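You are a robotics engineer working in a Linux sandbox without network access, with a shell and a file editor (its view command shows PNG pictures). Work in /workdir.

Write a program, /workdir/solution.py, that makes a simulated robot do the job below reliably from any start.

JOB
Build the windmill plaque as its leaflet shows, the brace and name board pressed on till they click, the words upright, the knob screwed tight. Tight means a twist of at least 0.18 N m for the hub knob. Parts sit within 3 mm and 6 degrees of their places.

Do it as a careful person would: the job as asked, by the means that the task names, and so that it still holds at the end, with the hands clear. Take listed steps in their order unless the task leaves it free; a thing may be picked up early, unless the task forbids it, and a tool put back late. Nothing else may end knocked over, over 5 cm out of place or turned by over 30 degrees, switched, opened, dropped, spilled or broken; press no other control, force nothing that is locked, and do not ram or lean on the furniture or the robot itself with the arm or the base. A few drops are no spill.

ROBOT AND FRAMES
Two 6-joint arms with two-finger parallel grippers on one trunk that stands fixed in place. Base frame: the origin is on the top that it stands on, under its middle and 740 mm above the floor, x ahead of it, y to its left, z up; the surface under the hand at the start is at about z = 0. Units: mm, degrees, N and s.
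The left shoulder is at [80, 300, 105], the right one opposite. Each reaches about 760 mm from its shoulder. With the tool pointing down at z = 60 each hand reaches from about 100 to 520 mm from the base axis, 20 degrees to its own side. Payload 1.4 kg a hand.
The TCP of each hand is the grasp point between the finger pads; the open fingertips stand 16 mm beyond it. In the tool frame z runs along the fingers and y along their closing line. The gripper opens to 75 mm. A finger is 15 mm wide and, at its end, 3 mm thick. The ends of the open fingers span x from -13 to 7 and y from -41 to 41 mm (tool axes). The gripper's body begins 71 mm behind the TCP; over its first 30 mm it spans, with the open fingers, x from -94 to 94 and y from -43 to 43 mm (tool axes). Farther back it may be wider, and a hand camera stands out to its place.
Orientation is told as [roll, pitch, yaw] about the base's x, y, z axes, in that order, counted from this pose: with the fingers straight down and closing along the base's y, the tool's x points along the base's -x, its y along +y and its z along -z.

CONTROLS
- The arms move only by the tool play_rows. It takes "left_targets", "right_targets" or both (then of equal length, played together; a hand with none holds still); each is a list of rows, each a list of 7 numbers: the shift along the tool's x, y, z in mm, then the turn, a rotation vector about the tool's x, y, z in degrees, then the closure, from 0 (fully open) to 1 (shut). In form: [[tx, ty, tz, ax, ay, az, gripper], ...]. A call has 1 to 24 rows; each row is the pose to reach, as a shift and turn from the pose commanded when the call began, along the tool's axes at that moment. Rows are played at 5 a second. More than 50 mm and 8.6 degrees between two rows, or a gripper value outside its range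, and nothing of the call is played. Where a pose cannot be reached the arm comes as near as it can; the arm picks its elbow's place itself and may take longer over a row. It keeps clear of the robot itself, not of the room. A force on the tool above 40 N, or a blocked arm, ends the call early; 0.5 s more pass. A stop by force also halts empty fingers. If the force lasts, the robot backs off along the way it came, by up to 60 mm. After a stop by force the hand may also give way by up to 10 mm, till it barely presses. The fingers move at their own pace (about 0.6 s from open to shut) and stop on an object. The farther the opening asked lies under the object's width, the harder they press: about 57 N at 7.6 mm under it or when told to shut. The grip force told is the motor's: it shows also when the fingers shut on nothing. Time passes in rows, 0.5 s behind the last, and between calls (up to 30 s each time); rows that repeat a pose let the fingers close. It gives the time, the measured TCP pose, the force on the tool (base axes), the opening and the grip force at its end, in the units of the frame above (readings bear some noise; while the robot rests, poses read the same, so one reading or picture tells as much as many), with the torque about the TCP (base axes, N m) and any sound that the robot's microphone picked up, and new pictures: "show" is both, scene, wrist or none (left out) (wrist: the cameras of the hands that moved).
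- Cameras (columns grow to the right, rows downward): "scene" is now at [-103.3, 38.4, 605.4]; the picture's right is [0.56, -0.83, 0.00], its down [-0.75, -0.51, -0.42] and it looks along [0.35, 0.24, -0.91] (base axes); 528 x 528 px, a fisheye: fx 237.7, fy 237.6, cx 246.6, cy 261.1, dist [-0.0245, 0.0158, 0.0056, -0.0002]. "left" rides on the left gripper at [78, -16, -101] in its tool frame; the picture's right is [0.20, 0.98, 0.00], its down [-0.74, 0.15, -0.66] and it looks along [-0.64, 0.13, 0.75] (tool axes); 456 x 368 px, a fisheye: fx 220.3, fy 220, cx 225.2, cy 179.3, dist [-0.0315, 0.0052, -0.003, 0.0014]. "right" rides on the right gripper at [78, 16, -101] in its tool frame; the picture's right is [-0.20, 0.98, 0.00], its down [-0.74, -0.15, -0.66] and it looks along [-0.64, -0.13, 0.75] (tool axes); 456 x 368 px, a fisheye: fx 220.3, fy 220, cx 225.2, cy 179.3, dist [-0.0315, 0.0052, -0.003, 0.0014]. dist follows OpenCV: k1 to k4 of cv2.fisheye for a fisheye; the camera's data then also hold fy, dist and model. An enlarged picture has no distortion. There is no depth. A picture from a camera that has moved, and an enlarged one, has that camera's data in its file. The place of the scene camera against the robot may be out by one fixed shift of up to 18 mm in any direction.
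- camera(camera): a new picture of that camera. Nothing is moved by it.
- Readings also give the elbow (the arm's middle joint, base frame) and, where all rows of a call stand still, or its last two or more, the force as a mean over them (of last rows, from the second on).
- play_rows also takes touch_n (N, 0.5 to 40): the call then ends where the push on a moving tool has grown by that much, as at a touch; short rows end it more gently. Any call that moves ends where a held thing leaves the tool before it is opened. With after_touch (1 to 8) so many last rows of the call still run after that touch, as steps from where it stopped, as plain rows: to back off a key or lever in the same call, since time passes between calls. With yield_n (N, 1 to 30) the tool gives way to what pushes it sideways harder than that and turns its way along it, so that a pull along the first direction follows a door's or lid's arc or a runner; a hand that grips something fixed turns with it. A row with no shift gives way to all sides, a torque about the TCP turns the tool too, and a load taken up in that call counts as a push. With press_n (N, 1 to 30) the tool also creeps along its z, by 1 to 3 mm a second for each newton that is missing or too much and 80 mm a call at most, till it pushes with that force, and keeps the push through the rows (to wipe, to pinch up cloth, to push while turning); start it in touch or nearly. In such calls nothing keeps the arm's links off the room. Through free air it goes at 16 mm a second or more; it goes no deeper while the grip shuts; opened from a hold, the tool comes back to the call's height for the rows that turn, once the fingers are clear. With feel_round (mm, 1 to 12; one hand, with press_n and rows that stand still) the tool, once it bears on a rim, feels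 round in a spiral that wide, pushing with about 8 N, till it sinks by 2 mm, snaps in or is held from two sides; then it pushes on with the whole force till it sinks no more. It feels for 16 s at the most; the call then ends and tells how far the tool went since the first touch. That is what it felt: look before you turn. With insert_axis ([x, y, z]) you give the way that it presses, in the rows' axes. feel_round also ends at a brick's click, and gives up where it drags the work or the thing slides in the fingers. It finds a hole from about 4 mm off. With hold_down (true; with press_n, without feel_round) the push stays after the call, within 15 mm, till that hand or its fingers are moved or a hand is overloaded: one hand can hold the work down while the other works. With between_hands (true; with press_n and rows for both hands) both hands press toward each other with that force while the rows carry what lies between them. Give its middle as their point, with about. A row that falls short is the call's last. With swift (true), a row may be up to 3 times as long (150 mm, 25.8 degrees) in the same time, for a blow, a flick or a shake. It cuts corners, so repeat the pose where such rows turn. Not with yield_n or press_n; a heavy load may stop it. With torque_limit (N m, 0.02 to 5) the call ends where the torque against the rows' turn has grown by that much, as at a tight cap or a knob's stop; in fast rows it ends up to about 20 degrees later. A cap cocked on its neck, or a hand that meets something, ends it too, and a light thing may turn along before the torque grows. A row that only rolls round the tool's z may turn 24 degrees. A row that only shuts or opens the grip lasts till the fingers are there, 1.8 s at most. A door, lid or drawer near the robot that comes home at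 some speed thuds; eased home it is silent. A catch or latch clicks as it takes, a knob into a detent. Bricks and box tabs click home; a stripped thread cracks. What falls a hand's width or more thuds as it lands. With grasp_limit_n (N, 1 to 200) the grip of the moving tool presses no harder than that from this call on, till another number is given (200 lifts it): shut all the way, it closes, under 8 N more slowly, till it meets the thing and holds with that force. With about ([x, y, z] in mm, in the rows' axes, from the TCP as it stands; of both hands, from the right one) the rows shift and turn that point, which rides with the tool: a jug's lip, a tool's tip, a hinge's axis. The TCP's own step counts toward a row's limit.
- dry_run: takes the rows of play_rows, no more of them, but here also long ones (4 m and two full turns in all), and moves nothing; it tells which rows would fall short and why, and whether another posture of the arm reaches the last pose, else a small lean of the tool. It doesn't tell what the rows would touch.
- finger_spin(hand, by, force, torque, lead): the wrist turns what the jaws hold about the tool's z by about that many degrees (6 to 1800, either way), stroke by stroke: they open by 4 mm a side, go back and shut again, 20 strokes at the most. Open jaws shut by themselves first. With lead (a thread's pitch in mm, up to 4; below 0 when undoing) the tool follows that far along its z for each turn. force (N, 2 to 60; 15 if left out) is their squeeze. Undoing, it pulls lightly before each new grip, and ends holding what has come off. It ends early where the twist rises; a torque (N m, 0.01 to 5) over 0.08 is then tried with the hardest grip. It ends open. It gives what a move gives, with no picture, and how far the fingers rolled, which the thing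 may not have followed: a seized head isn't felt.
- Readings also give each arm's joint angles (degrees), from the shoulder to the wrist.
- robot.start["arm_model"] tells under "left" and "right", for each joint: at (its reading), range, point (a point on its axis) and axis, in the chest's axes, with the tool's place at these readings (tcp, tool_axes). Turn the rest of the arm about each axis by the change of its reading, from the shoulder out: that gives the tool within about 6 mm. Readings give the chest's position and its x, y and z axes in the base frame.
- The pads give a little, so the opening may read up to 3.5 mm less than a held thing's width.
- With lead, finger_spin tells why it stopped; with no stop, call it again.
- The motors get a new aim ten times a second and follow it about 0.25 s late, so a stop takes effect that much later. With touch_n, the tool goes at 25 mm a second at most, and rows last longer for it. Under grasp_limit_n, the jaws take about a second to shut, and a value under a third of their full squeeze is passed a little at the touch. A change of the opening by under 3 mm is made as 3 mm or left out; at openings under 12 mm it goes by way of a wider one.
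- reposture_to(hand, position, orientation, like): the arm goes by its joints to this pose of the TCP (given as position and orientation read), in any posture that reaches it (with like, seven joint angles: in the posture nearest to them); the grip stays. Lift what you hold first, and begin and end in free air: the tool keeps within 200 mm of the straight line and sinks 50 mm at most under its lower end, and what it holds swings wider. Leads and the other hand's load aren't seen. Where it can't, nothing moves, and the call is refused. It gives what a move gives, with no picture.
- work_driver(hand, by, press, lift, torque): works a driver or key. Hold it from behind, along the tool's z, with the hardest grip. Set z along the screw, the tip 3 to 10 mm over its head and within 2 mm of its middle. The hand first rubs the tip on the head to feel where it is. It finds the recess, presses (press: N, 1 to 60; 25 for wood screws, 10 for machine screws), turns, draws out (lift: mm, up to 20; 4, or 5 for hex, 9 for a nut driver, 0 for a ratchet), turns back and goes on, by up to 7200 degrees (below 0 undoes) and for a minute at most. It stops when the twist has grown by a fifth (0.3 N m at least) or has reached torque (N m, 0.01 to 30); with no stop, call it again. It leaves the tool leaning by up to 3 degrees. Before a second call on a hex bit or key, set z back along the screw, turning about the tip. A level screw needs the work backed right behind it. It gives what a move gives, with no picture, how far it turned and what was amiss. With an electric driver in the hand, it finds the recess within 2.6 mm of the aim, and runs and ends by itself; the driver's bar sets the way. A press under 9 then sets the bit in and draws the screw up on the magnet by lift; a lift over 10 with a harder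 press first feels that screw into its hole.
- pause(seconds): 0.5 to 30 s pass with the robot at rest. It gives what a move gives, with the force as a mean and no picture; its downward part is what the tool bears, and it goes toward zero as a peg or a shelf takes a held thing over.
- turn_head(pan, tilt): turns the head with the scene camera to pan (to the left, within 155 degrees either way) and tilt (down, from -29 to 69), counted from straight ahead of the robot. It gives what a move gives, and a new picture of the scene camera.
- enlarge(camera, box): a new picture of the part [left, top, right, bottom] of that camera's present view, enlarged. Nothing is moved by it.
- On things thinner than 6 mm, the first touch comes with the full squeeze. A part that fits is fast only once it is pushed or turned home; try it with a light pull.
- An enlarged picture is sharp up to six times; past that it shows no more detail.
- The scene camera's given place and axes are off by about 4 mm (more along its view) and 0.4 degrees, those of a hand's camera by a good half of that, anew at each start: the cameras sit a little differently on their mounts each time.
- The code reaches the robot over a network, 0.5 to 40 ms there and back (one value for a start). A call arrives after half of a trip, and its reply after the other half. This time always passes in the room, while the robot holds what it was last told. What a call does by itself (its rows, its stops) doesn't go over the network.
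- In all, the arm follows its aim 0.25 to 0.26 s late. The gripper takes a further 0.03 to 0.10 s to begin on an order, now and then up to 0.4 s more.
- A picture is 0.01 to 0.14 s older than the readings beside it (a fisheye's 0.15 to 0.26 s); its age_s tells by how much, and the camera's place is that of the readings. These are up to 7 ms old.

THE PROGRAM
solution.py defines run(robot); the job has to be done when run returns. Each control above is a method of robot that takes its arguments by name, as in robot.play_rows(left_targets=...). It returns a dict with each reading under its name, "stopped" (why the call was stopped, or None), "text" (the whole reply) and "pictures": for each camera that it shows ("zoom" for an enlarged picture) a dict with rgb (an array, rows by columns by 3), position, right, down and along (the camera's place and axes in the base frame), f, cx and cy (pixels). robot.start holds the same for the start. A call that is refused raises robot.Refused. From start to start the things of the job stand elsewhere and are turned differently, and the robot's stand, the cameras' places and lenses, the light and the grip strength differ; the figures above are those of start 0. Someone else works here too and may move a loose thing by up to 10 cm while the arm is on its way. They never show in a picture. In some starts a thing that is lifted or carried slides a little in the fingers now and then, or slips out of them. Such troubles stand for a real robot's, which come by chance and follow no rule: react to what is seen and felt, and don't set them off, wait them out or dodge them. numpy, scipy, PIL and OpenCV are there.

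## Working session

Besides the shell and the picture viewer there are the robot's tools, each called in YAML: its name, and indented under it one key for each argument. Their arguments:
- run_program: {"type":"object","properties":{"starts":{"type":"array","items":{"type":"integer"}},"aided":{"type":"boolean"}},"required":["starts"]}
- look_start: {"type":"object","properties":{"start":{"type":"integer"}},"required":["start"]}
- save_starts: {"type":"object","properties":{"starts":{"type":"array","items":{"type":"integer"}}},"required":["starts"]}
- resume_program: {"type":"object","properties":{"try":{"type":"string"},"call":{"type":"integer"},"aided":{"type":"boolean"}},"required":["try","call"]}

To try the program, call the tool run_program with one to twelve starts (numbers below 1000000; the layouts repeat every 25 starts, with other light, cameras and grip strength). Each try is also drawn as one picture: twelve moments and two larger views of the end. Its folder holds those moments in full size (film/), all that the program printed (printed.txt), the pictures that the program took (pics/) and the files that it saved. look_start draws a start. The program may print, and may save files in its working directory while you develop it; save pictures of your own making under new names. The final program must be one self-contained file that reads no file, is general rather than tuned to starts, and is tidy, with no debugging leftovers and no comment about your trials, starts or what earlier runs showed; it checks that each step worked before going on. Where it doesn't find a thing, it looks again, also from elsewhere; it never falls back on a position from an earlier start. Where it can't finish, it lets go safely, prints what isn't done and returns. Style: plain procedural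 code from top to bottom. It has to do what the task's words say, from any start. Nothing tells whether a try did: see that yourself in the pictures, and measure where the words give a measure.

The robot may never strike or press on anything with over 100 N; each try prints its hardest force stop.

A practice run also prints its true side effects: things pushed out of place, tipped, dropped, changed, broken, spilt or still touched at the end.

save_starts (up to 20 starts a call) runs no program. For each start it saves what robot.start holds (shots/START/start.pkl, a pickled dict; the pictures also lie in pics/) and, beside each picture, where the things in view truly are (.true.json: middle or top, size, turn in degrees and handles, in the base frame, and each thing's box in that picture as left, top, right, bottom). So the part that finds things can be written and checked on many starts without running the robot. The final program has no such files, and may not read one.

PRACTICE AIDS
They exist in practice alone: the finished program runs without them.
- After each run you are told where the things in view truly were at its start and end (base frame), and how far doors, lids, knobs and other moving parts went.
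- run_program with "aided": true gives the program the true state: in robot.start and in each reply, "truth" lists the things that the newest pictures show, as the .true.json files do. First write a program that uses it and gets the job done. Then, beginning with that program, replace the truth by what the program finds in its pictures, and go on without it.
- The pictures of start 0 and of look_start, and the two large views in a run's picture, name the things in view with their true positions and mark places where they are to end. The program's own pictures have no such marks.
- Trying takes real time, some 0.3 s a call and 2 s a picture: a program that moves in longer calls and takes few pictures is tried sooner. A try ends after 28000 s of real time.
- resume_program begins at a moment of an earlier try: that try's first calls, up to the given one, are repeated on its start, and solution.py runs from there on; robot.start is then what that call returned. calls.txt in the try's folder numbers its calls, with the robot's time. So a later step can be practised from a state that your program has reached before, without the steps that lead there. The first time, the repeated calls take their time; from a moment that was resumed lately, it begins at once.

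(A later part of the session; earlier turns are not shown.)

run_program:
  starts: [10,13,15,11]

```text
start 10: the program ran to its end; ended at 1311 s after 1099 calls; force stops 0; side effects: none; picture: runs/035_start10/film.png
truly, at the start (base frame, mm): pallet plaque middle [359.0, 193.0, 52.0], turned 91.0 degrees; tower leg middle [409.0, 380.0, 15.0], turned -179.0 degrees; tower leg middle [430.0, 335.0, 15.0], turned 1.0 degrees; slotted wheel middle [483.0, 507.0, 17.0], turned 5.0 degrees; red windmill sail middle [94.0, 69.0, 10.0], turned -90.0 degrees; silver windmill sail middle [479.0, -20.0, 19.0], turned -85.0 degrees; red windmill sail middle [218.0, -203.0, 19.0], turned -126.0 degrees; silver windmill sail middle [307.0, -20.0, 19.0], turned -89.0 degrees; red windmill sail middle [307.0, -150.0, 19.0], turned -91.0 degrees; silver windmill sail middle [409.0, -225.0, 19.0], turned 110.0 degrees; red windmill sail middle [393.0, -20.0, 19.0], turned -95.0 degrees; silver windmill sail middle [515.0, -194.0, 19.0], turned -101.0 degrees; white hub cover middle [202.0, 359.0, 15.0], turned 9.0 degrees; tower brace middle [305.0, 375.0, 15.0], turned -86.0 degrees; red name board middle [290.0, 520.0, 15.0], turned -93.0 degrees; hub knob middle [165.0, 488.0, 19.0], turned -107.0 degrees
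truly, at the end (base frame, mm): pallet plaque middle [358.0, 194.0, 52.0], turned 91.0 degrees; tower leg middle [426.0, 226.0, 31.0], turned -164.0 degrees; tower leg middle [426.0, 163.0, 31.0], turned 166.0 degrees; slotted wheel middle [318.0, 194.0, 63.0], turned 1.0 degrees; red windmill sail middle [378.0, 195.0, 69.0], turned 2.0 degrees; silver windmill sail middle [275.0, 235.0, 69.0], turned 137.0 degrees; red windmill sail middle [259.0, 193.0, 69.0], turned -180.0 degrees; silver windmill sail middle [360.0, 152.0, 69.0], turned -46.0 degrees; red windmill sail middle [316.0, 253.0, 69.0], turned 92.0 degrees; silver windmill sail middle [276.0, 152.0, 69.0], turned -136.0 degrees; red windmill sail middle [319.0, 135.0, 69.0], turned -89.0 degrees; silver windmill sail middle [358.0, 237.0, 69.0], turned 48.0 degrees; white hub cover middle [319.0, 193.0, 77.0], turned 6.0 degrees; tower brace middle [436.0, 195.0, 43.0], turned 90.0 degrees; red name board middle [484.0, 196.0, 43.0], turned 91.0 degrees; hub knob middle [318.0, 194.0, 97.0], turned -108.0 degrees

start 13: the program ran to its end; ended at 1389 s after 1322 calls; force stops 0; side effects: none; picture: runs/035_start13/film.png
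truly, at the start (base frame, mm): pallet plaque middle [343.0, -22.0, 52.0], turned -90.0 degrees; tower leg middle [434.0, 179.0, 15.0], turned -1.0 degrees; tower leg middle [434.0, 133.0, 15.0], turned 1.0 degrees; slotted wheel middle [424.0, 324.0, 17.0], turned -3.0 degrees; red windmill sail middle [167.0, -266.0, 15.0], turned -168.0 degrees; silver windmill sail middle [482.0, -223.0, 19.0], turned -85.0 degrees; red windmill sail middle [199.0, -403.0, 19.0], turned -9.0 degrees; silver windmill sail middle [310.0, -222.0, 19.0], turned -89.0 degrees; red windmill sail middle [310.0, -352.0, 19.0], turned -91.0 degrees; silver windmill sail middle [417.0, -335.0, 19.0], turned -129.0 degrees; red windmill sail middle [396.0, -222.0, 19.0], turned -95.0 degrees; silver windmill sail middle [532.0, -414.0, 17.0], turned 156.0 degrees; white hub cover middle [86.0, 147.0, 6.0], turned -160.0 degrees; tower brace middle [309.0, 173.0, 15.0], turned -86.0 degrees; red name board middle [252.0, 368.0, 15.0], turned -93.0 degrees; hub knob middle [193.0, 339.0, 24.0], turned -140.0 degrees
truly, at the end (base frame, mm): pallet plaque middle [343.0, -22.0, 52.0], turned -90.0 degrees; tower leg middle [275.0, 9.0, 31.0], turned -15.0 degrees; tower leg middle [275.0, -53.0, 31.0], turned 15.0 degrees; slotted wheel middle [383.0, -22.0, 63.0], turned -90.0 degrees; red windmill sail middle [381.0, -81.0, 69.0], turned -92.0 degrees; silver windmill sail middle [424.0, -65.0, 69.0], turned -46.0 degrees; red windmill sail middle [384.0, 38.0, 69.0], turned 89.0 degrees; silver windmill sail middle [342.0, 21.0, 69.0], turned 133.0 degrees; red windmill sail middle [442.0, -22.0, 69.0], turned 0.0 degrees; silver windmill sail middle [341.0, -64.0, 69.0], turned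 -134.0 degrees; red windmill sail middle [323.0, -22.0, 69.0], turned -179.0 degrees; silver windmill sail middle [425.0, 19.0, 69.0], turned 43.0 degrees; white hub cover middle [381.0, -22.0, 77.0], turned 136.0 degrees; tower brace middle [265.0, -22.0, 43.0], turned -90.0 degrees; red name board middle [217.0, -21.0, 43.0], turned -90.0 degrees; hub knob middle [383.0, -22.0, 97.0], turned 163.0 degrees

start 15: the program ran to its end; ended at 1048 s after 795 calls; force stops 5, the hardest at 43 N; side effects: none; picture: runs/035_start15/film.png
truly, at the start (base frame, mm): pallet plaque middle [340.0, -120.0, 52.0], turned -90.0 degrees; tower leg middle [430.0, 81.0, 15.0], turned -1.0 degrees; tower leg middle [426.0, 126.0, 15.0], turned -170.0 degrees; slotted wheel middle [446.0, 292.0, 17.0], turned 3.0 degrees; red windmill sail middle [174.0, -334.0, 16.0], turned -88.0 degrees; silver windmill sail middle [479.0, -320.0, 19.0], turned -85.0 degrees; red windmill sail middle [184.0, -501.0, 19.0], turned 60.0 degrees; silver windmill sail middle [307.0, -320.0, 19.0], turned -89.0 degrees; red windmill sail middle [307.0, -450.0, 19.0], turned -91.0 degrees; silver windmill sail middle [393.0, -450.0, 19.0], turned -93.0 degrees; red windmill sail middle [393.0, -320.0, 19.0], turned -95.0 degrees; silver windmill sail middle [521.0, -508.0, 19.0], turned -148.0 degrees; white hub cover middle [122.0, 134.0, 6.0], turned -75.0 degrees; tower brace middle [305.0, 75.0, 15.0], turned -86.0 degrees; red name board middle [260.0, 294.0, 15.0], turned 100.0 degrees; hub knob middle [100.0, 18.0, 15.0], turned 155.0 degrees
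truly, at the end (base frame, mm): pallet plaque middle [383.0, -126.0, 52.0], turned -90.0 degrees; tower leg middle [271.0, -109.0, 31.0], turned -13.0 degrees; tower leg middle [268.0, -161.0, 31.0], turned 16.0 degrees; slotted wheel middle [446.0, 292.0, 17.0], turned 3.0 degrees; red windmill sail middle [174.0, -334.0, 16.0], turned -88.0 degrees; silver windmill sail middle [479.0, -320.0, 19.0], turned -85.0 degrees; red windmill sail middle [184.0, -501.0, 19.0], turned 60.0 degrees; silver windmill sail middle [307.0, -320.0, 19.0], turned -89.0 degrees; red windmill sail middle [307.0, -450.0, 19.0], turned -91.0 degrees; silver windmill sail middle [393.0, -450.0, 19.0], turned -93.0 degrees; red windmill sail middle [393.0, -320.0, 19.0], turned -95.0 degrees; silver windmill sail middle [521.0, -508.0, 19.0], turned -148.0 degrees; white hub cover middle [122.0, 134.0, 6.0], turned -75.0 degrees; tower brace middle [243.0, 26.0, 15.0], turned -180.0 degrees; red name board middle [260.0, 294.0, 15.0], turned 100.0 degrees; hub knob middle [100.0, 18.0, 15.0], turned 155.0 degrees
Not mounted: brace, name board, wheel, red sail, red sail, red sail, red sail, silver sail, silver sail, silver sail, silver sail, cover, knob (the brace does not click).

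start 11: the program ran to its end; ended at 1419 s after 1198 calls; force stops 0; side effects: none; picture: runs/035_start11/film.png
truly, at the start (base frame, mm): pallet plaque middle [333.0, 171.0, 52.0], turned -90.0 degrees; tower leg middle [437.0, 423.0, 15.0], turned -15.0 degrees; tower leg middle [445.0, 353.0, 15.0], turned -176.0 degrees; slotted wheel middle [432.0, 587.0, 17.0], turned 50.0 degrees; red windmill sail middle [146.0, -2.0, 11.0], turned 47.0 degrees; silver windmill sail middle [473.0, -28.0, 19.0], turned -85.0 degrees; red windmill sail middle [231.0, -230.0, 19.0], turned 60.0 degrees; silver windmill sail middle [301.0, -29.0, 19.0], turned -89.0 degrees; red windmill sail middle [371.0, -257.0, 19.0], turned -17.0 degrees; silver windmill sail middle [386.0, -159.0, 19.0], turned -93.0 degrees; red windmill sail middle [386.0, -29.0, 19.0], turned -95.0 degrees; silver windmill sail middle [499.0, -144.0, 19.0], turned 63.0 degrees; white hub cover middle [223.0, 388.0, 15.0], turned -130.0 degrees; tower brace middle [298.0, 366.0, 15.0], turned -86.0 degrees; red name board middle [61.0, 493.0, 6.0], turned -112.0 degrees; hub knob middle [234.0, 486.0, 24.0], turned 161.0 degrees
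truly, at the end (base frame, mm): pallet plaque middle [333.0, 173.0, 52.0], turned -90.0 degrees; tower leg middle [264.0, 204.0, 31.0], turned -15.0 degrees; tower leg middle [265.0, 141.0, 31.0], turned 16.0 degrees; slotted wheel middle [373.0, 173.0, 63.0], turned 1.0 degrees; red windmill sail middle [375.0, 114.0, 69.0], turned -88.0 degrees; silver windmill sail middle [332.0, 129.0, 69.0], turned -133.0 degrees; red windmill sail middle [432.0, 173.0, 69.0], turned 0.0 degrees; silver windmill sail middle [414.0, 216.0, 69.0], turned 46.0 degrees; red windmill sail middle [313.0, 172.0, 69.0], turned -179.0 degrees; silver windmill sail middle [415.0, 132.0, 69.0], turned -44.0 degrees; red windmill sail middle [371.0, 232.0, 69.0], turned 92.0 degrees; silver windmill sail middle [329.0, 214.0, 69.0], turned 136.0 degrees; white hub cover middle [372.0, 174.0, 77.0], turned -133.0 degrees; tower brace middle [255.0, 172.0, 43.0], turned -89.0 degrees; red name board middle [207.0, 172.0, 43.0], turned -89.0 degrees; hub knob middle [373.0, 173.0, 97.0], turned 106.0 degrees
```

```bash
cd /workdir/dev; ./lg 035_start15 0 800 'TROUBLE|verify|plan |picked|AGAIN|put down|plaque|FAULT' | cut -c1-220 | head -100
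```

```text
[7] board plaque [354.58 -116.32] 0.25 0.96682507 0.99994385
[7] plaque [349.34 -116.39] 0.25 0.90 [0.0010347422, 0.99782866] 0.65 leaflet [564.6 -124.94] 0.93
[12] camera left [14.29 12.32 -4.8 1.48 1.32 -0.36] plaque 235 0.69
[18] camera right [14.73 -7.2 2.95 -1.3 3.51 2.41] plaque 207 0.76
[22] plan leg [7.9, 7.8] [435.06 84.46 9.01] left direct
[26] camera left [1.87 -7.31 4.38 0.11 0.35 0.31] plaque 120 0.68
[28] plan leg [7.7, 1.6] [439.02 85.05 8.99] left direct
[32] camera left [1.53 -0.59 1.11 0.14 -0.04 0.25] plaque 92 0.74
[36] camera left [0.17 -0.47 -0.24 0.04 0.07 -0. ] plaque 75 0.85
[37] picked leg [-0.75 0.27 -2.1 0.15 -0.51 -0.18] 13.10 0.00 0.00
[41] camera left [0.6 -0.6 -1.36 0.39 0.05 0.07] plaque 215 0.61
[44] camera left [0.8 0.07 0.25 0.03 0.01 0.04] plaque 194 0.67
[53] camera left [-0.14 -0.37 0.13 -0.21 0.07 0.03] plaque 187 0.48
[59] camera left [-0.32 -0.18 -0.4 0.17 0.04 -0.14] plaque 268 0.61
[59] verify leg 260 0.90 [-1.42 -4.59 0.16 1.28 0.07 0.22]
[59] AGAIN leg
[62] camera left [1.06 0.46 -0.01 0.08 -0.05 0.25] plaque 144 0.75
[64] camera left [0.53 0.04 0.09 -0.05 -0.01 0.03] plaque 145 0.76
[68] TROUBLE the left arm does not get there
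[76] plan leg [15.1, 22.7] [434.92 129.45 8.97] right direct
[82] camera right [6.8 -3.77 2.38 -0.4 0.8 0.36] plaque 90 0.65
[86] plan leg [30.9, 17.6] [434.69 129.86 8.99] left relay
[92] camera left [-1.04 -1.49 1.87 -0.13 -0.13 -0.14] plaque 21 0.67
[96] camera left [0.09 -0.01 0.33 0.03 0.02 0.05] plaque 15 0.66
[97] picked leg [0.39 -0.4 0.63 -0.07 -0.21 0.03] 13.10 0.00 0.00
[99] put down leg [220. 90. 9.] 90.00 True
[101] camera left [0.2 -0.84 -0.58 -0.04 -0.14 -0.01] plaque 66 0.78
[110] plan leg [-3.3] [220. 90. 9.] right direct
[115] camera right [1.95 -2.39 -0.3 -0.3 -0.56 -0.11] plaque 73 0.78
[118] plan leg [-9.3] [219.76 90.87 8.99] right direct
[122] camera right [1.57 -0.4 0.3 -0.05 -0.17 -0.16] plaque 51 0.81
[126] camera right [0.5 0.46 -0.13 -0.06 0.01 -0.05] plaque 41 0.80
[127] picked leg [0.78 0.49 -0.32 0.04 -0.17 0.01] 12.80 0.00 0.00
[131] camera right [0.7 0.99 0.14 0.37 -0.21 -0. ] plaque 200 0.70
[134] camera right [0.15 0.25 -0.02 0.01 -0.05 0.07] plaque 190 0.68
[143] camera right [0.08 0.57 0.33 0.27 -0.01 0.03] plaque 210 0.41
[149] camera right [0.21 -0.07 -0.68 -0.05 -0.03 -0.15] plaque 246 0.57
[149] verify leg 178 0.84 [-0.58 4.52 -0.29 -1.78 2.79 -1.26]
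[149] AGAIN leg
[152] camera right [0.1 0.23 0.07 0.02 -0.13 -0.1 ] plaque 136 0.67
[154] camera right [-0.38 0.26 0.21 -0.1 -0.01 0.14] plaque 132 0.75
[158] TROUBLE the right arm does not get there
[161] plan brace [5.7] [313.81 77.98 8.96] right direct
[164] camera right [-0.15 -1.16 -0.13 -0.35 0.07 -0. ] plaque 68 0.84
[164] plan brace [-0.2] [313.6 78.73 8.97] right direct
[168] camera right [0.21 0.3 0.65 0.02 -0.13 0.07] plaque 62 0.88
[172] camera right [1.08 -0.58 -0.13 -0.03 -0.03 -0.11] plaque 57 0.91
[173] picked brace [-0.51 0.42 0.49 0.05 -0.04 -0.1 ] 13.10 0.00 0.00
[177] camera right [-0.5 -0.06 -0.38 0.18 -0.19 0.25] plaque 303 0.69
[180] camera right [-0.49 -0.05 -0.03 0.03 -0.02 0.03] plaque 276 0.74
[187] camera right [-0.15 -0.22 0.77 0.13 -0.13 -0.06] plaque 246 0.72
[192] TROUBLE the brace does not click
[194] put down brace [250. 30. 9.] 0.00 False
[196] camera right [0.43 0.95 -0.57 -0.13 -0.03 -0.05] plaque 106 0.46
[204] plan brace [-0.4] [250. 30. 9.] right direct
[207] camera right [-0.32 -0.18 -0.54 -0.02 -0.01 0.01] plaque 141 0.47
[207] plan brace [-6.4] [249.67 30.14 8.97] right direct
[211] camera right [-0.2 0.2 -0.27 0. -0.03 0.04] plaque 118 0.53
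[215] camera right [-0.29 0.49 -0.06 -0.03 -0.01 0.12] plaque 103 0.53
[216] picked brace [0.58 -0.27 -0.17 -0.08 0.26 0.2 ] 13.10 0.00 0.00
[220] camera right [-0.46 -0.01 -0.31 0.09 -0.08 0.08] plaque 302 0.74
[223] camera right [-0.25 0.01 0.02 0.02 -0.06 -0.02] plaque 280 0.75
[231] camera right [-0.16 0.04 -0.4 0.01 -0.03 0.01] plaque 276 0.74
[239] camera right [-0.02 0.01 -0.09 0.05 -0.04 0.01] plaque 280 0.75
[246] camera right [-0.07 -0.09 0.99 0.06 -0.06 -0. ] plaque 257 0.73
[252] TROUBLE the brace does not click
[254] put down brace [250. 30. 9.] 0.00 False
[256] camera right [0.92 0.11 -0.82 -0.24 0.02 -0.03] plaque 101 0.59
[264] plan brace [-0.3] [250. 30. 9.] left direct
[268] camera left [-2.05 -0.72 -0.41 0.15 0.1 -0.09] plaque 159 0.69
[270] plan brace [-6.3] [249.04 32.42 8.97] left direct
[274] camera left [0.23 -0.36 -0.09 -0.01 0. -0.02] plaque 130 0.71
[278] camera left [0.28 -0.12 0.26 0.01 0.05 -0.06] plaque 105 0.64
[279] picked brace [0.99 0.65 -0.41 0.29 -0.1 0.03] 13.10 0.00 0.00
[283] camera left [0.77 1.55 -1.45 0.15 -0.42 0.16] plaque 287 0.72
[286] camera left [-0.13 -0.14 -0.38 0.08 -0.05 0.02] plaque 251 0.71
[296] camera left [-0.66 -0.26 -0.02 0.04 -0.02 -0.05] plaque 255 0.71
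[306] camera left [0.06 -0.06 0.05 0.05 -0.07 0.01] plaque 252 0.69
[316] camera left [-0.5 -0.29 -0.04 0.05 0.02 -0.08] plaque 252 0.71
[326] camera left [0.11 0.17 0.36 -0.16 -0.22 -0.06] plaque 253 0.63
[335] camera left [-0.07 0.03 -0.06 0.06 0.03 0.14] plaque 254 0.70
[344] camera left [-0.15 -0.21 -0.14 0.08 0.03 -0.04] plaque 252 0.70
[352] camera left [0.27 0.15 -0.22 0.03 -0.02 0.06] plaque 254 0.71
[361] camera left [-0.89 -0.47 0.17 -0.01 -0.02 -0.13] plaque 250 0.70
[369] camera left [0.09 -0.15 -0.57 0.07 0.01 -0.01] plaque 252 0.70
[378] camera left [0.23 0.16 0.36 -0.05 -0.08 0.07] plaque 256 0.72
[386] camera left [-0.6 -0.26 0.03 -0.01 -0. -0.09] plaque 251 0.70
[393] camera left [0.28 0.34 0.29 -0.02 -0.01 0.13] plaque 236 0.72
[400] TROUBLE the brace does not click
[402] put down brace [250. 30. 9.] 0.00 False
[404] camera left [-1.1 -0.16 0.61 -0.16 0.17 0.01] plaque 113 0.73
[412] plan brace [3.9] [250. 30. 9.] right direct
[416] camera right [-0.82 0.99 0.32 0.14 -0.08 0.09] plaque 137 0.59
[418] plan brace [-2.1] [250.26 29.03 8.97] right direct
[422] camera right [0.99 0.22 0.01 -0.05 -0.08 -0.16] plaque 130 0.60
[426] camera right [0.43 0.07 -0. -0. -0.01 -0.02] plaque 115 0.57
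[427] picked brace [1.16 0.24 0.04 0.16 -0.06 0.13] 13.10 0.00 0.00
[431] camera right [0.15 -0.25 -0.73 0.1 -0.05 -0.14] plaque 300 0.61
[434] camera right [-0.08 -0.02 0.16 0.06 -0.02 0.02] plaque 285 0.74
[442] camera right [-0.09 -0.02 -0.08 0.03 -0. 0.04] plaque 285 0.75
```

View /workdir/runs/035_start15/film.png

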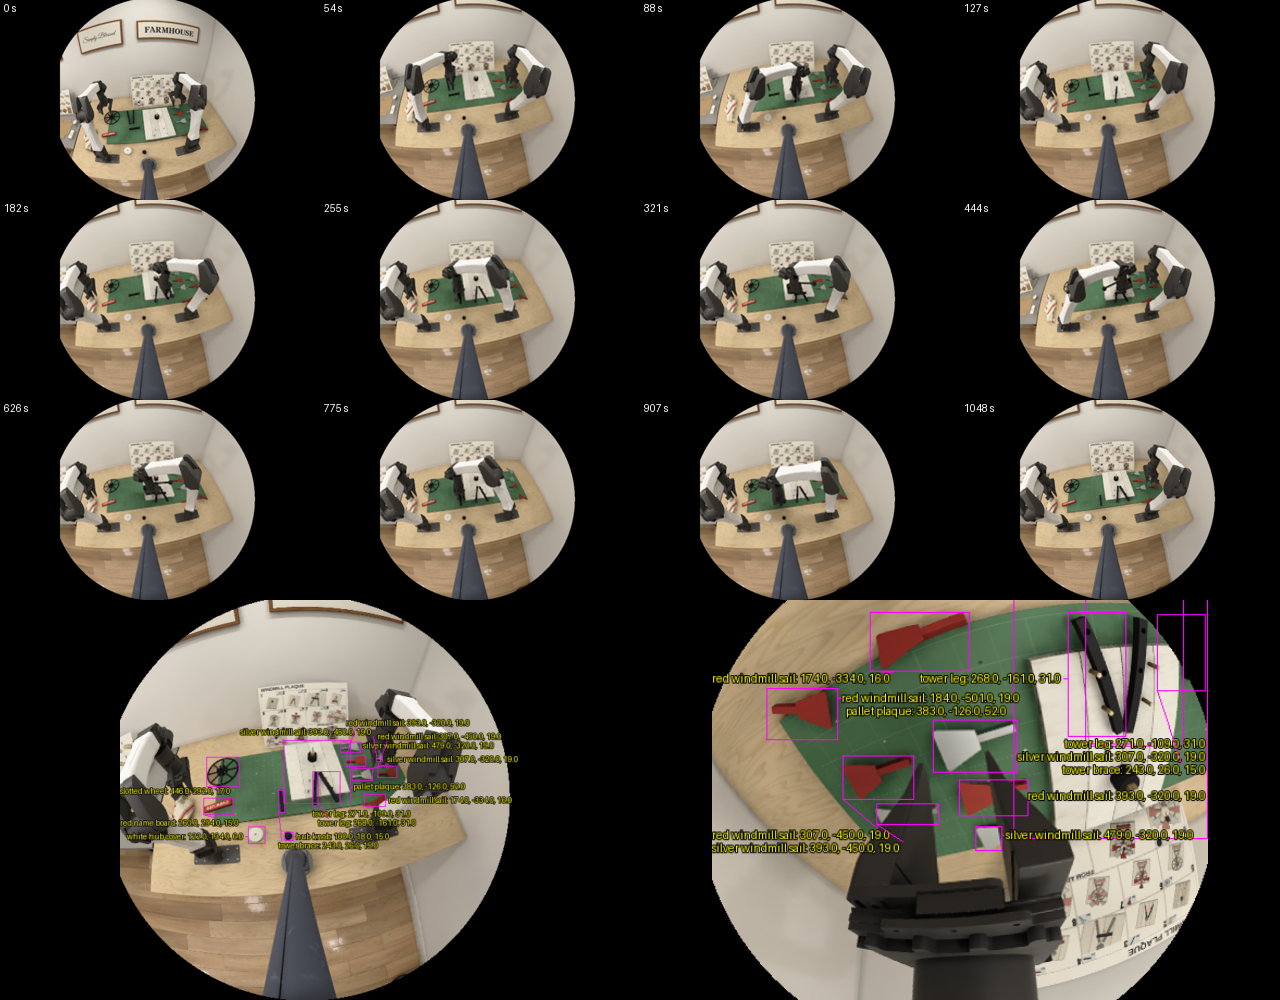

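```bash
cd /workdir/dev; ./lg 035_start15 0 70 | cut -c1-200; cat v1.py; cat src/50_look.py
```

```text
[3] board mat [365. -115.] 0.00 0.407959 0.783469
[3] mat [359.58 -116.32] 0.25 161 0.88
[7] board leaflet [519.58 -115.43] 0.25 0.6499659 0.84092546
[7] board plaque [354.58 -116.32] 0.25 0.96682507 0.99994385
[7] plaque [349.34 -116.39] 0.25 0.90 [0.0010347422, 0.99782866] 0.65 leaflet [564.6 -124.94] 0.93
[11] fingers left 0.80 [-4.66 3.46 5.28 0.27 -0.09 -0.31]
[17] fingers right 0.78 [-3.02 0.5 -2.43 -0.26 -0.06 0.2 ]
[21] dry left [246.56 -80.62 43.59] every row is in reach
[22] dry left [249.74 -81.48 43. ] every row is in reach
[22] plan leg [7.9, 7.8] [435.06 84.46 9.01] left direct
[26] examined leg [439.02 85.05 8.99] -0.76 0.01 254 0.83 [-0.02 0. -0. -0. -0.01 -0. ]
[26] ends leg 0.89
[26] facing leg 1.00 0.08
[27] dry left [249.53 -81.54 43. ] every row is in reach
[28] dry left [246.35 -80.7 43.59] every row is in reach
[28] plan leg [7.7, 1.6] [439.02 85.05 8.99] left direct
[32] examined leg [439.02 85.06 8.98] -0.74 0.02 284 0.80 [-0.06 0.02 -0.02 -0.01 -0.02 -0. ]
[32] ends leg 0.88
[32] facing leg 0.98 0.08
[36] examined leg [439.05 84.91 9.01] -0.82 0.01 260 0.80 [0.03 0. 0.01 -0. 0.02 -0. ]
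[36] ends leg 0.84
[36] facing leg 0.95 0.11
[37] picked leg [-0.75 0.27 -2.1 0.15 -0.51 -0.18] 13.10 0.00 0.00
[41] load leg [(137, 0.86)] [0.72 -0.12 0.32 -0.28 0.35 -0.12]
[41] off seat [-0.49 1.62 40.2 0.26 0.05 0.02]
[44] load leg [(138, 0.88)] [0.72 -0.15 0.32 -0.24 0.38 -0.06]
[44] off seat [0.88 -0.66 26.5 0.12 0.02 0.02]
[45] try [0. 0.] [-0.34 0.06]
[48] stirred [-0.29 -0.54 15.7 ] [0.1, -1.6, -0.3]
[49] down 9.00 [-1.3 -0.01 10.87] [1.9, -5.4, 4.9]
[50] down 3.00 [-2.5 -1.98 4.78] [-2.7, 5.1, 0.9]
[51] down -3.00 [-1.04 -3.13 0.21] [2.0, -4.3, 5.6]
[53] load leg [(66, 0.86)] [0.51 -0.38 0.18 0.11 -0.09 0.23]
[53] off seat [-1.08 -4.38 0.49 -1.35 -0.08 -0.24]
[59] verify leg 260 0.90 [-1.42 -4.59 0.16 1.28 0.07 0.22]
[59] AGAIN leg
[68] TROUBLE the left arm does not get there
from env import *
# v1.py RUN name calls...   : overlay of kept shots
run=sys.argv[1];ims=[]
for c in sys.argv[2:]:
    if not c.isdigit(): continue
    fs=[f for f in sorted(glob.glob(f'../runs/{run}/keep/{int(c):04d}_*')) if any(k in f for k in('see_load','verify','examine'))]
    a,_=kept(fs[-1]);cell,shot=a[:2];h=shot['hand'];arm=cell['arms'][h]
    items=[cell['plaque'],*cell['mounted']];bl=shot['blockers']
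    if 'see_load' in fs[-1]:
        see_load(cell,h,shot);items.append(thing(arm['load'],shot['pose']@inv(arm['mount'])@arm['grip'],FIXED));bl=bl[:-1]
    else: items.append(a[2])
    for pic in shot['pics'][::-1][:2 if '-w' in sys.argv else 1]:
        im=pic['rgb'].copy() if '-r' not in sys.argv else None
        g=0.6
        im=np.clip(255*(pic['rgb']/255)**g,0,255).astype(np.uint8);up=1.5;im=cv2.resize(im,None,fx=up,fy=up,interpolation=cv2.INTER_CUBIC)
        for it in items if '-r' not in sys.argv else []:
            o=outline(pic,it['body'],it['pose'],bl+[(x['body'],x['pose'],.2) for x in items if x is not it],4)
            for u,v in (o['pixels']+.5)*up-.5: cv2.circle(im,(int(round(u)),int(round(v))),0,(0,255,255) if it is items[-1] else (255,255,0),-1)
        cv2.putText(im,c,(5,20),0,.7,(255,0,255),2);ims.append(im)
H=max(i.shape[0] for i in ims);W=max(i.shape[1] for i in ims);n=min(3,len(ims));ims+=[np.zeros((1,1,3),np.uint8)]*(-len(ims)%n)
ims=[np.pad(i,((0,H-i.shape[0]),(0,W-i.shape[1]),(0,0))) for i in ims]
cv2.imwrite('/workdir/pics/m.png',np.vstack([np.hstack(ims[i:i+n]) for i in range(0,len(ims),n)])[...,::-1])
# ---------------------------------------------------------------- looking

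FIXED = spread(*[1e-3] * 6)
LYING = spread(0.7, 0.7, 0.05, 0.02, 0.02, 0.2)


def act(cell, control, **arguments):
    reply = getattr(cell["robot"], control)(**arguments)
    record(control, arguments, reply)  # dbg
    if "left_position" in reply:
        cell["reading"] = reply
    cell["heard"] += str(reply.get("heard") or "")
    return reply


def snap(cell, camera):
    return picture(act(cell, "camera", camera=camera)["pictures"][camera], cell["gains"][camera])


def close_up(cell, camera, pic, points, least=65):
    """An enlarged picture of the part of the camera's picture where these points lie."""
    pixels = project(pic, points)
    size = np.array(pic["rgb"].shape[1::-1])
    half = int(np.clip(np.ptp(pixels, axis=0).max() / 2 + 12, least, 125))
    middle = np.clip((pixels.min(axis=0) + pixels.max(axis=0)) / 2, half, size - half).astype(int)
    reply = act(cell, "enlarge", camera=camera, box=[*(middle - half).tolist(), *(middle + half).tolist()])
    return {**picture(reply["pictures"]["zoom"], cell["gains"][camera].copy()), "pose": pic["pose"]}


def corners_of(item):
    return carry(item["pose"], np.vstack(item["body"]["corners"]))


def level(pose, z):
    return shift(*pose[:2, 3], z) @ turn(z=heading(pose))


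def ground(cell, points):
    """The height of the table, the mat or the plaque under these points."""
    on_mat = (np.abs(carry(inv(cell["mat"]["pose"]), points)[..., :2]) < MAT_HALF).all(axis=-1)
    on_plaque = (np.abs(carry(inv(cell["plaque"]["pose"]), points)[..., :2]) < PLAQUE_HALF).all(axis=-1)
    return np.where(on_plaque, PLAQUE_TOP, MAT_TOP * on_mat)


def set_plaque(cell, pose):
    """Notes where the plaque lies, with all that is mounted on it."""
    cell["plaque"].update(pose=level(pose, PLAQUE_TOP), spread=LYING)
    for part in cell["mounted"]:
        part["pose"] = cell["plaque"]["pose"] @ part["sits"]


def robot_blockers(cell, hands):
    pieces = [piece for hand in hands for piece in arm_pieces(cell, hand, joints_now(cell, hand))]
    return [(shape(stand_pieces(cell) + pieces), np.eye(4), 14.0)]


def sure(item, least=0.55):
    return item["seen"] > 10 and item["match"] > least


def register(cell, shot, loose_camera):
    """Places the camera on the mat and the plaque; where the plaque is not found at its place, it is sought anew."""
    others = cell["mounted"] + cell["loose"]
    best = None
    for doubt, plaque_spread in ((1, LYING), (9, LYING), (1, spread(35, 35, 0.05, 0.02, 0.02, 8))):
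        trial = {**shot, "pics": [dict(shot["pics"][0])], "spread": doubt * shot["spread"]}
        mat, plaque = dict(cell["mat"]), {**cell["plaque"], "spread": plaque_spread}
        if plaque_spread is LYING:
            fit(trial, [mat, plaque], others, [trial] * loose_camera)
        else:
            fit(trial, [mat], [plaque, *others], [trial])
            fit(trial, [mat, plaque], cell["loose"], [plaque, plaque, plaque])
            fit(trial, [mat, plaque], cell["loose"], [plaque])
        doubts = [item["seen"] * max(0.0, least - item["match"]) for item, least in ((mat, 0.35), (plaque, 0.55))]
        score = mat["seen"] * mat["match"] + plaque["seen"] * plaque["match"]
        note("register", doubt, [(i["seen"], round(i["match"], 2)) for i in (mat, plaque)])  # dbg
        if best is None or score > 1.2 * best[0] + 10:
            best = score, trial["pose"], plaque["pose"], sum(doubts)
        if best[3] < 8:
            break
    return best[1:]


def wrist_shot(cell, hand, focus=None):
    """Takes a picture with the hand's camera, and an enlarged one of the focus points."""
    arm, joints = cell["arms"][hand], joints_now(cell, hand)
    moved = gap(arm["looked from"], tool_at(arm, joints))
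    kept = np.ones(len(ERROR_SIZES))
    kept[LOCAL] = 0.97 * math.exp(-(np.linalg.norm(moved[:3]) + 3 * np.linalg.norm(moved[3:])) / 200)
    arm["error"] = kept * arm["error"]
    arm["spread"] = np.outer(kept, kept) * arm["spread"] + np.diag((1.0003 - kept ** 2) * ERROR_SIZES ** 2)
    tool = tool_at(arm, joints)
    camera = tool @ arm["mount"]
    slopes = np.array([gap(camera, tool_at(arm, joints, arm["error"] + step) @ arm["mount"])
                       for step in 0.01 * np.eye(len(ERROR_SIZES))]).T / 0.01
    pics = [{**snap(cell, hand), "pose": camera}]
    if focus is not None:
        pics.append(close_up(cell, hand, pics[0], focus))
    return {"pics": pics, "pose": camera, "spread": slopes @ arm["spread"] @ slopes.T, "slopes": slopes, "hand": hand}


def blockers_at(cell, hand, camera):
    """The hand, the rest of the robot, and last what the hand holds."""
    arm = cell["arms"][hand]
    tool = camera @ inv(arm["mount"])
    blockers = [(gripper_body(width_now(cell, hand)), tool, 1.2), *robot_blockers(cell, [OTHER[hand]])]
    return blockers + ([(BODY[arm["load"]], tool @ arm["grip"], 2.0)] if arm["load"] else [])


def place_camera(cell, shot):
    """Finds where the hand's camera truly is, and lets the arm's error follow."""
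    keep("place_camera", cell, shot)  # dbg
    hand = shot["hand"]
    arm = cell["arms"][hand]
    expected, doubt = shot["pose"], shot["spread"]
    shot["blockers"] = blockers_at(cell, hand, expected)
    camera, plaque_pose, misfit = register(cell, shot, 2 if np.trace(doubt[3:, 3:]) > 2 else 1)
    if misfit > 25:
        raise Trouble("the mat and the plaque are not where they were")
    set_plaque(cell, plaque_pose)
    aim(shot, camera)
    shot["blockers"] = blockers_at(cell, hand, camera)
    shot["prior"] = expected
    fit(shot, [dict(cell["mat"]), cell["plaque"]], cell["mounted"] + cell["loose"], reaches=(4, 3, 3))
    set_plaque(cell, cell["plaque"]["pose"])
    shot["spread"] = shot["spread"] + spread(0.1, 0.1, 0.1, 0.03, 0.03, 0.03)
    gain = arm["spread"] @ shot["slopes"].T @ np.linalg.inv(doubt)
    for _ in range(3):
        arm["error"] = arm["error"] + gain @ gap(tool_now(cell, hand) @ arm["mount"], shot["pose"])
    arm["spread"] = arm["spread"] - gain @ (0.98 * doubt - 0.98 * shot["spread"]) @ gain.T
    arm["looked from"] = tool_now(cell, hand)
    note("camera", hand, gap(expected, shot["pose"]), "plaque", cell["plaque"]["seen"], cell["plaque"]["match"])  # dbg


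def look(cell, hand, focus=None):
    shot = wrist_shot(cell, hand, focus)
    place_camera(cell, shot)
    return shot


def find_fingers(cell, shot):
    """Finds how the camera sits on the hand, from the outline of the fingers."""
    hand = shot["hand"]
    arm = cell["arms"][hand]
    view = {"pics": [dict(pic) for pic in shot["pics"]], "spread": arm["mount spread"], "blockers": []}
    aim(view, arm["mount"])
    fingers = thing("fingers", np.eye(4), FIXED, fingers_body(width_now(cell, hand)))
    fit(view, [fingers], rough=[view])
    note("fingers", hand, fingers["match"], gap(arm["mount"], view["pose"]))  # dbg
    if not sure(fingers, 0.45):
        raise Trouble(f"the {hand} camera does not show the fingers")
    arm["mount"], arm["mount spread"] = view["pose"], view["spread"] + spread(0.3, 0.3, 0.3, 0.03, 0.03, 0.03)
```

```bash
cd /workdir/dev; python3 v1.py 035_start15 26 41 59 -w; grep -n "plaque" ../runs/034_start15/log.txt | head -5; grep -o "pallet plaque[^;]*" ../runs/034_start15/*.txt | head
```

```text
6:[7] board plaque [ 354.31 -116.33] 0.17 0.963425 0.99994373
7:[7] plaque [ 349.08 -116.35] 0.17 0.90 [np.float32(0.000956706), np.float32(0.997886)] 0.64 leaflet [ 564.29 -125.21] 0.93
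102:[12] camera left [12.33  8.74 -1.35  1.97  1.49  0.  ] plaque 230 0.97
125:[18] camera right [15.61 -9.03  2.95 -1.17  3.6   2.51] plaque 207 0.99
167:[26] camera left [ 3.55 -2.45  1.6  -0.2  -0.09  0.08] plaque 133 0.89
```

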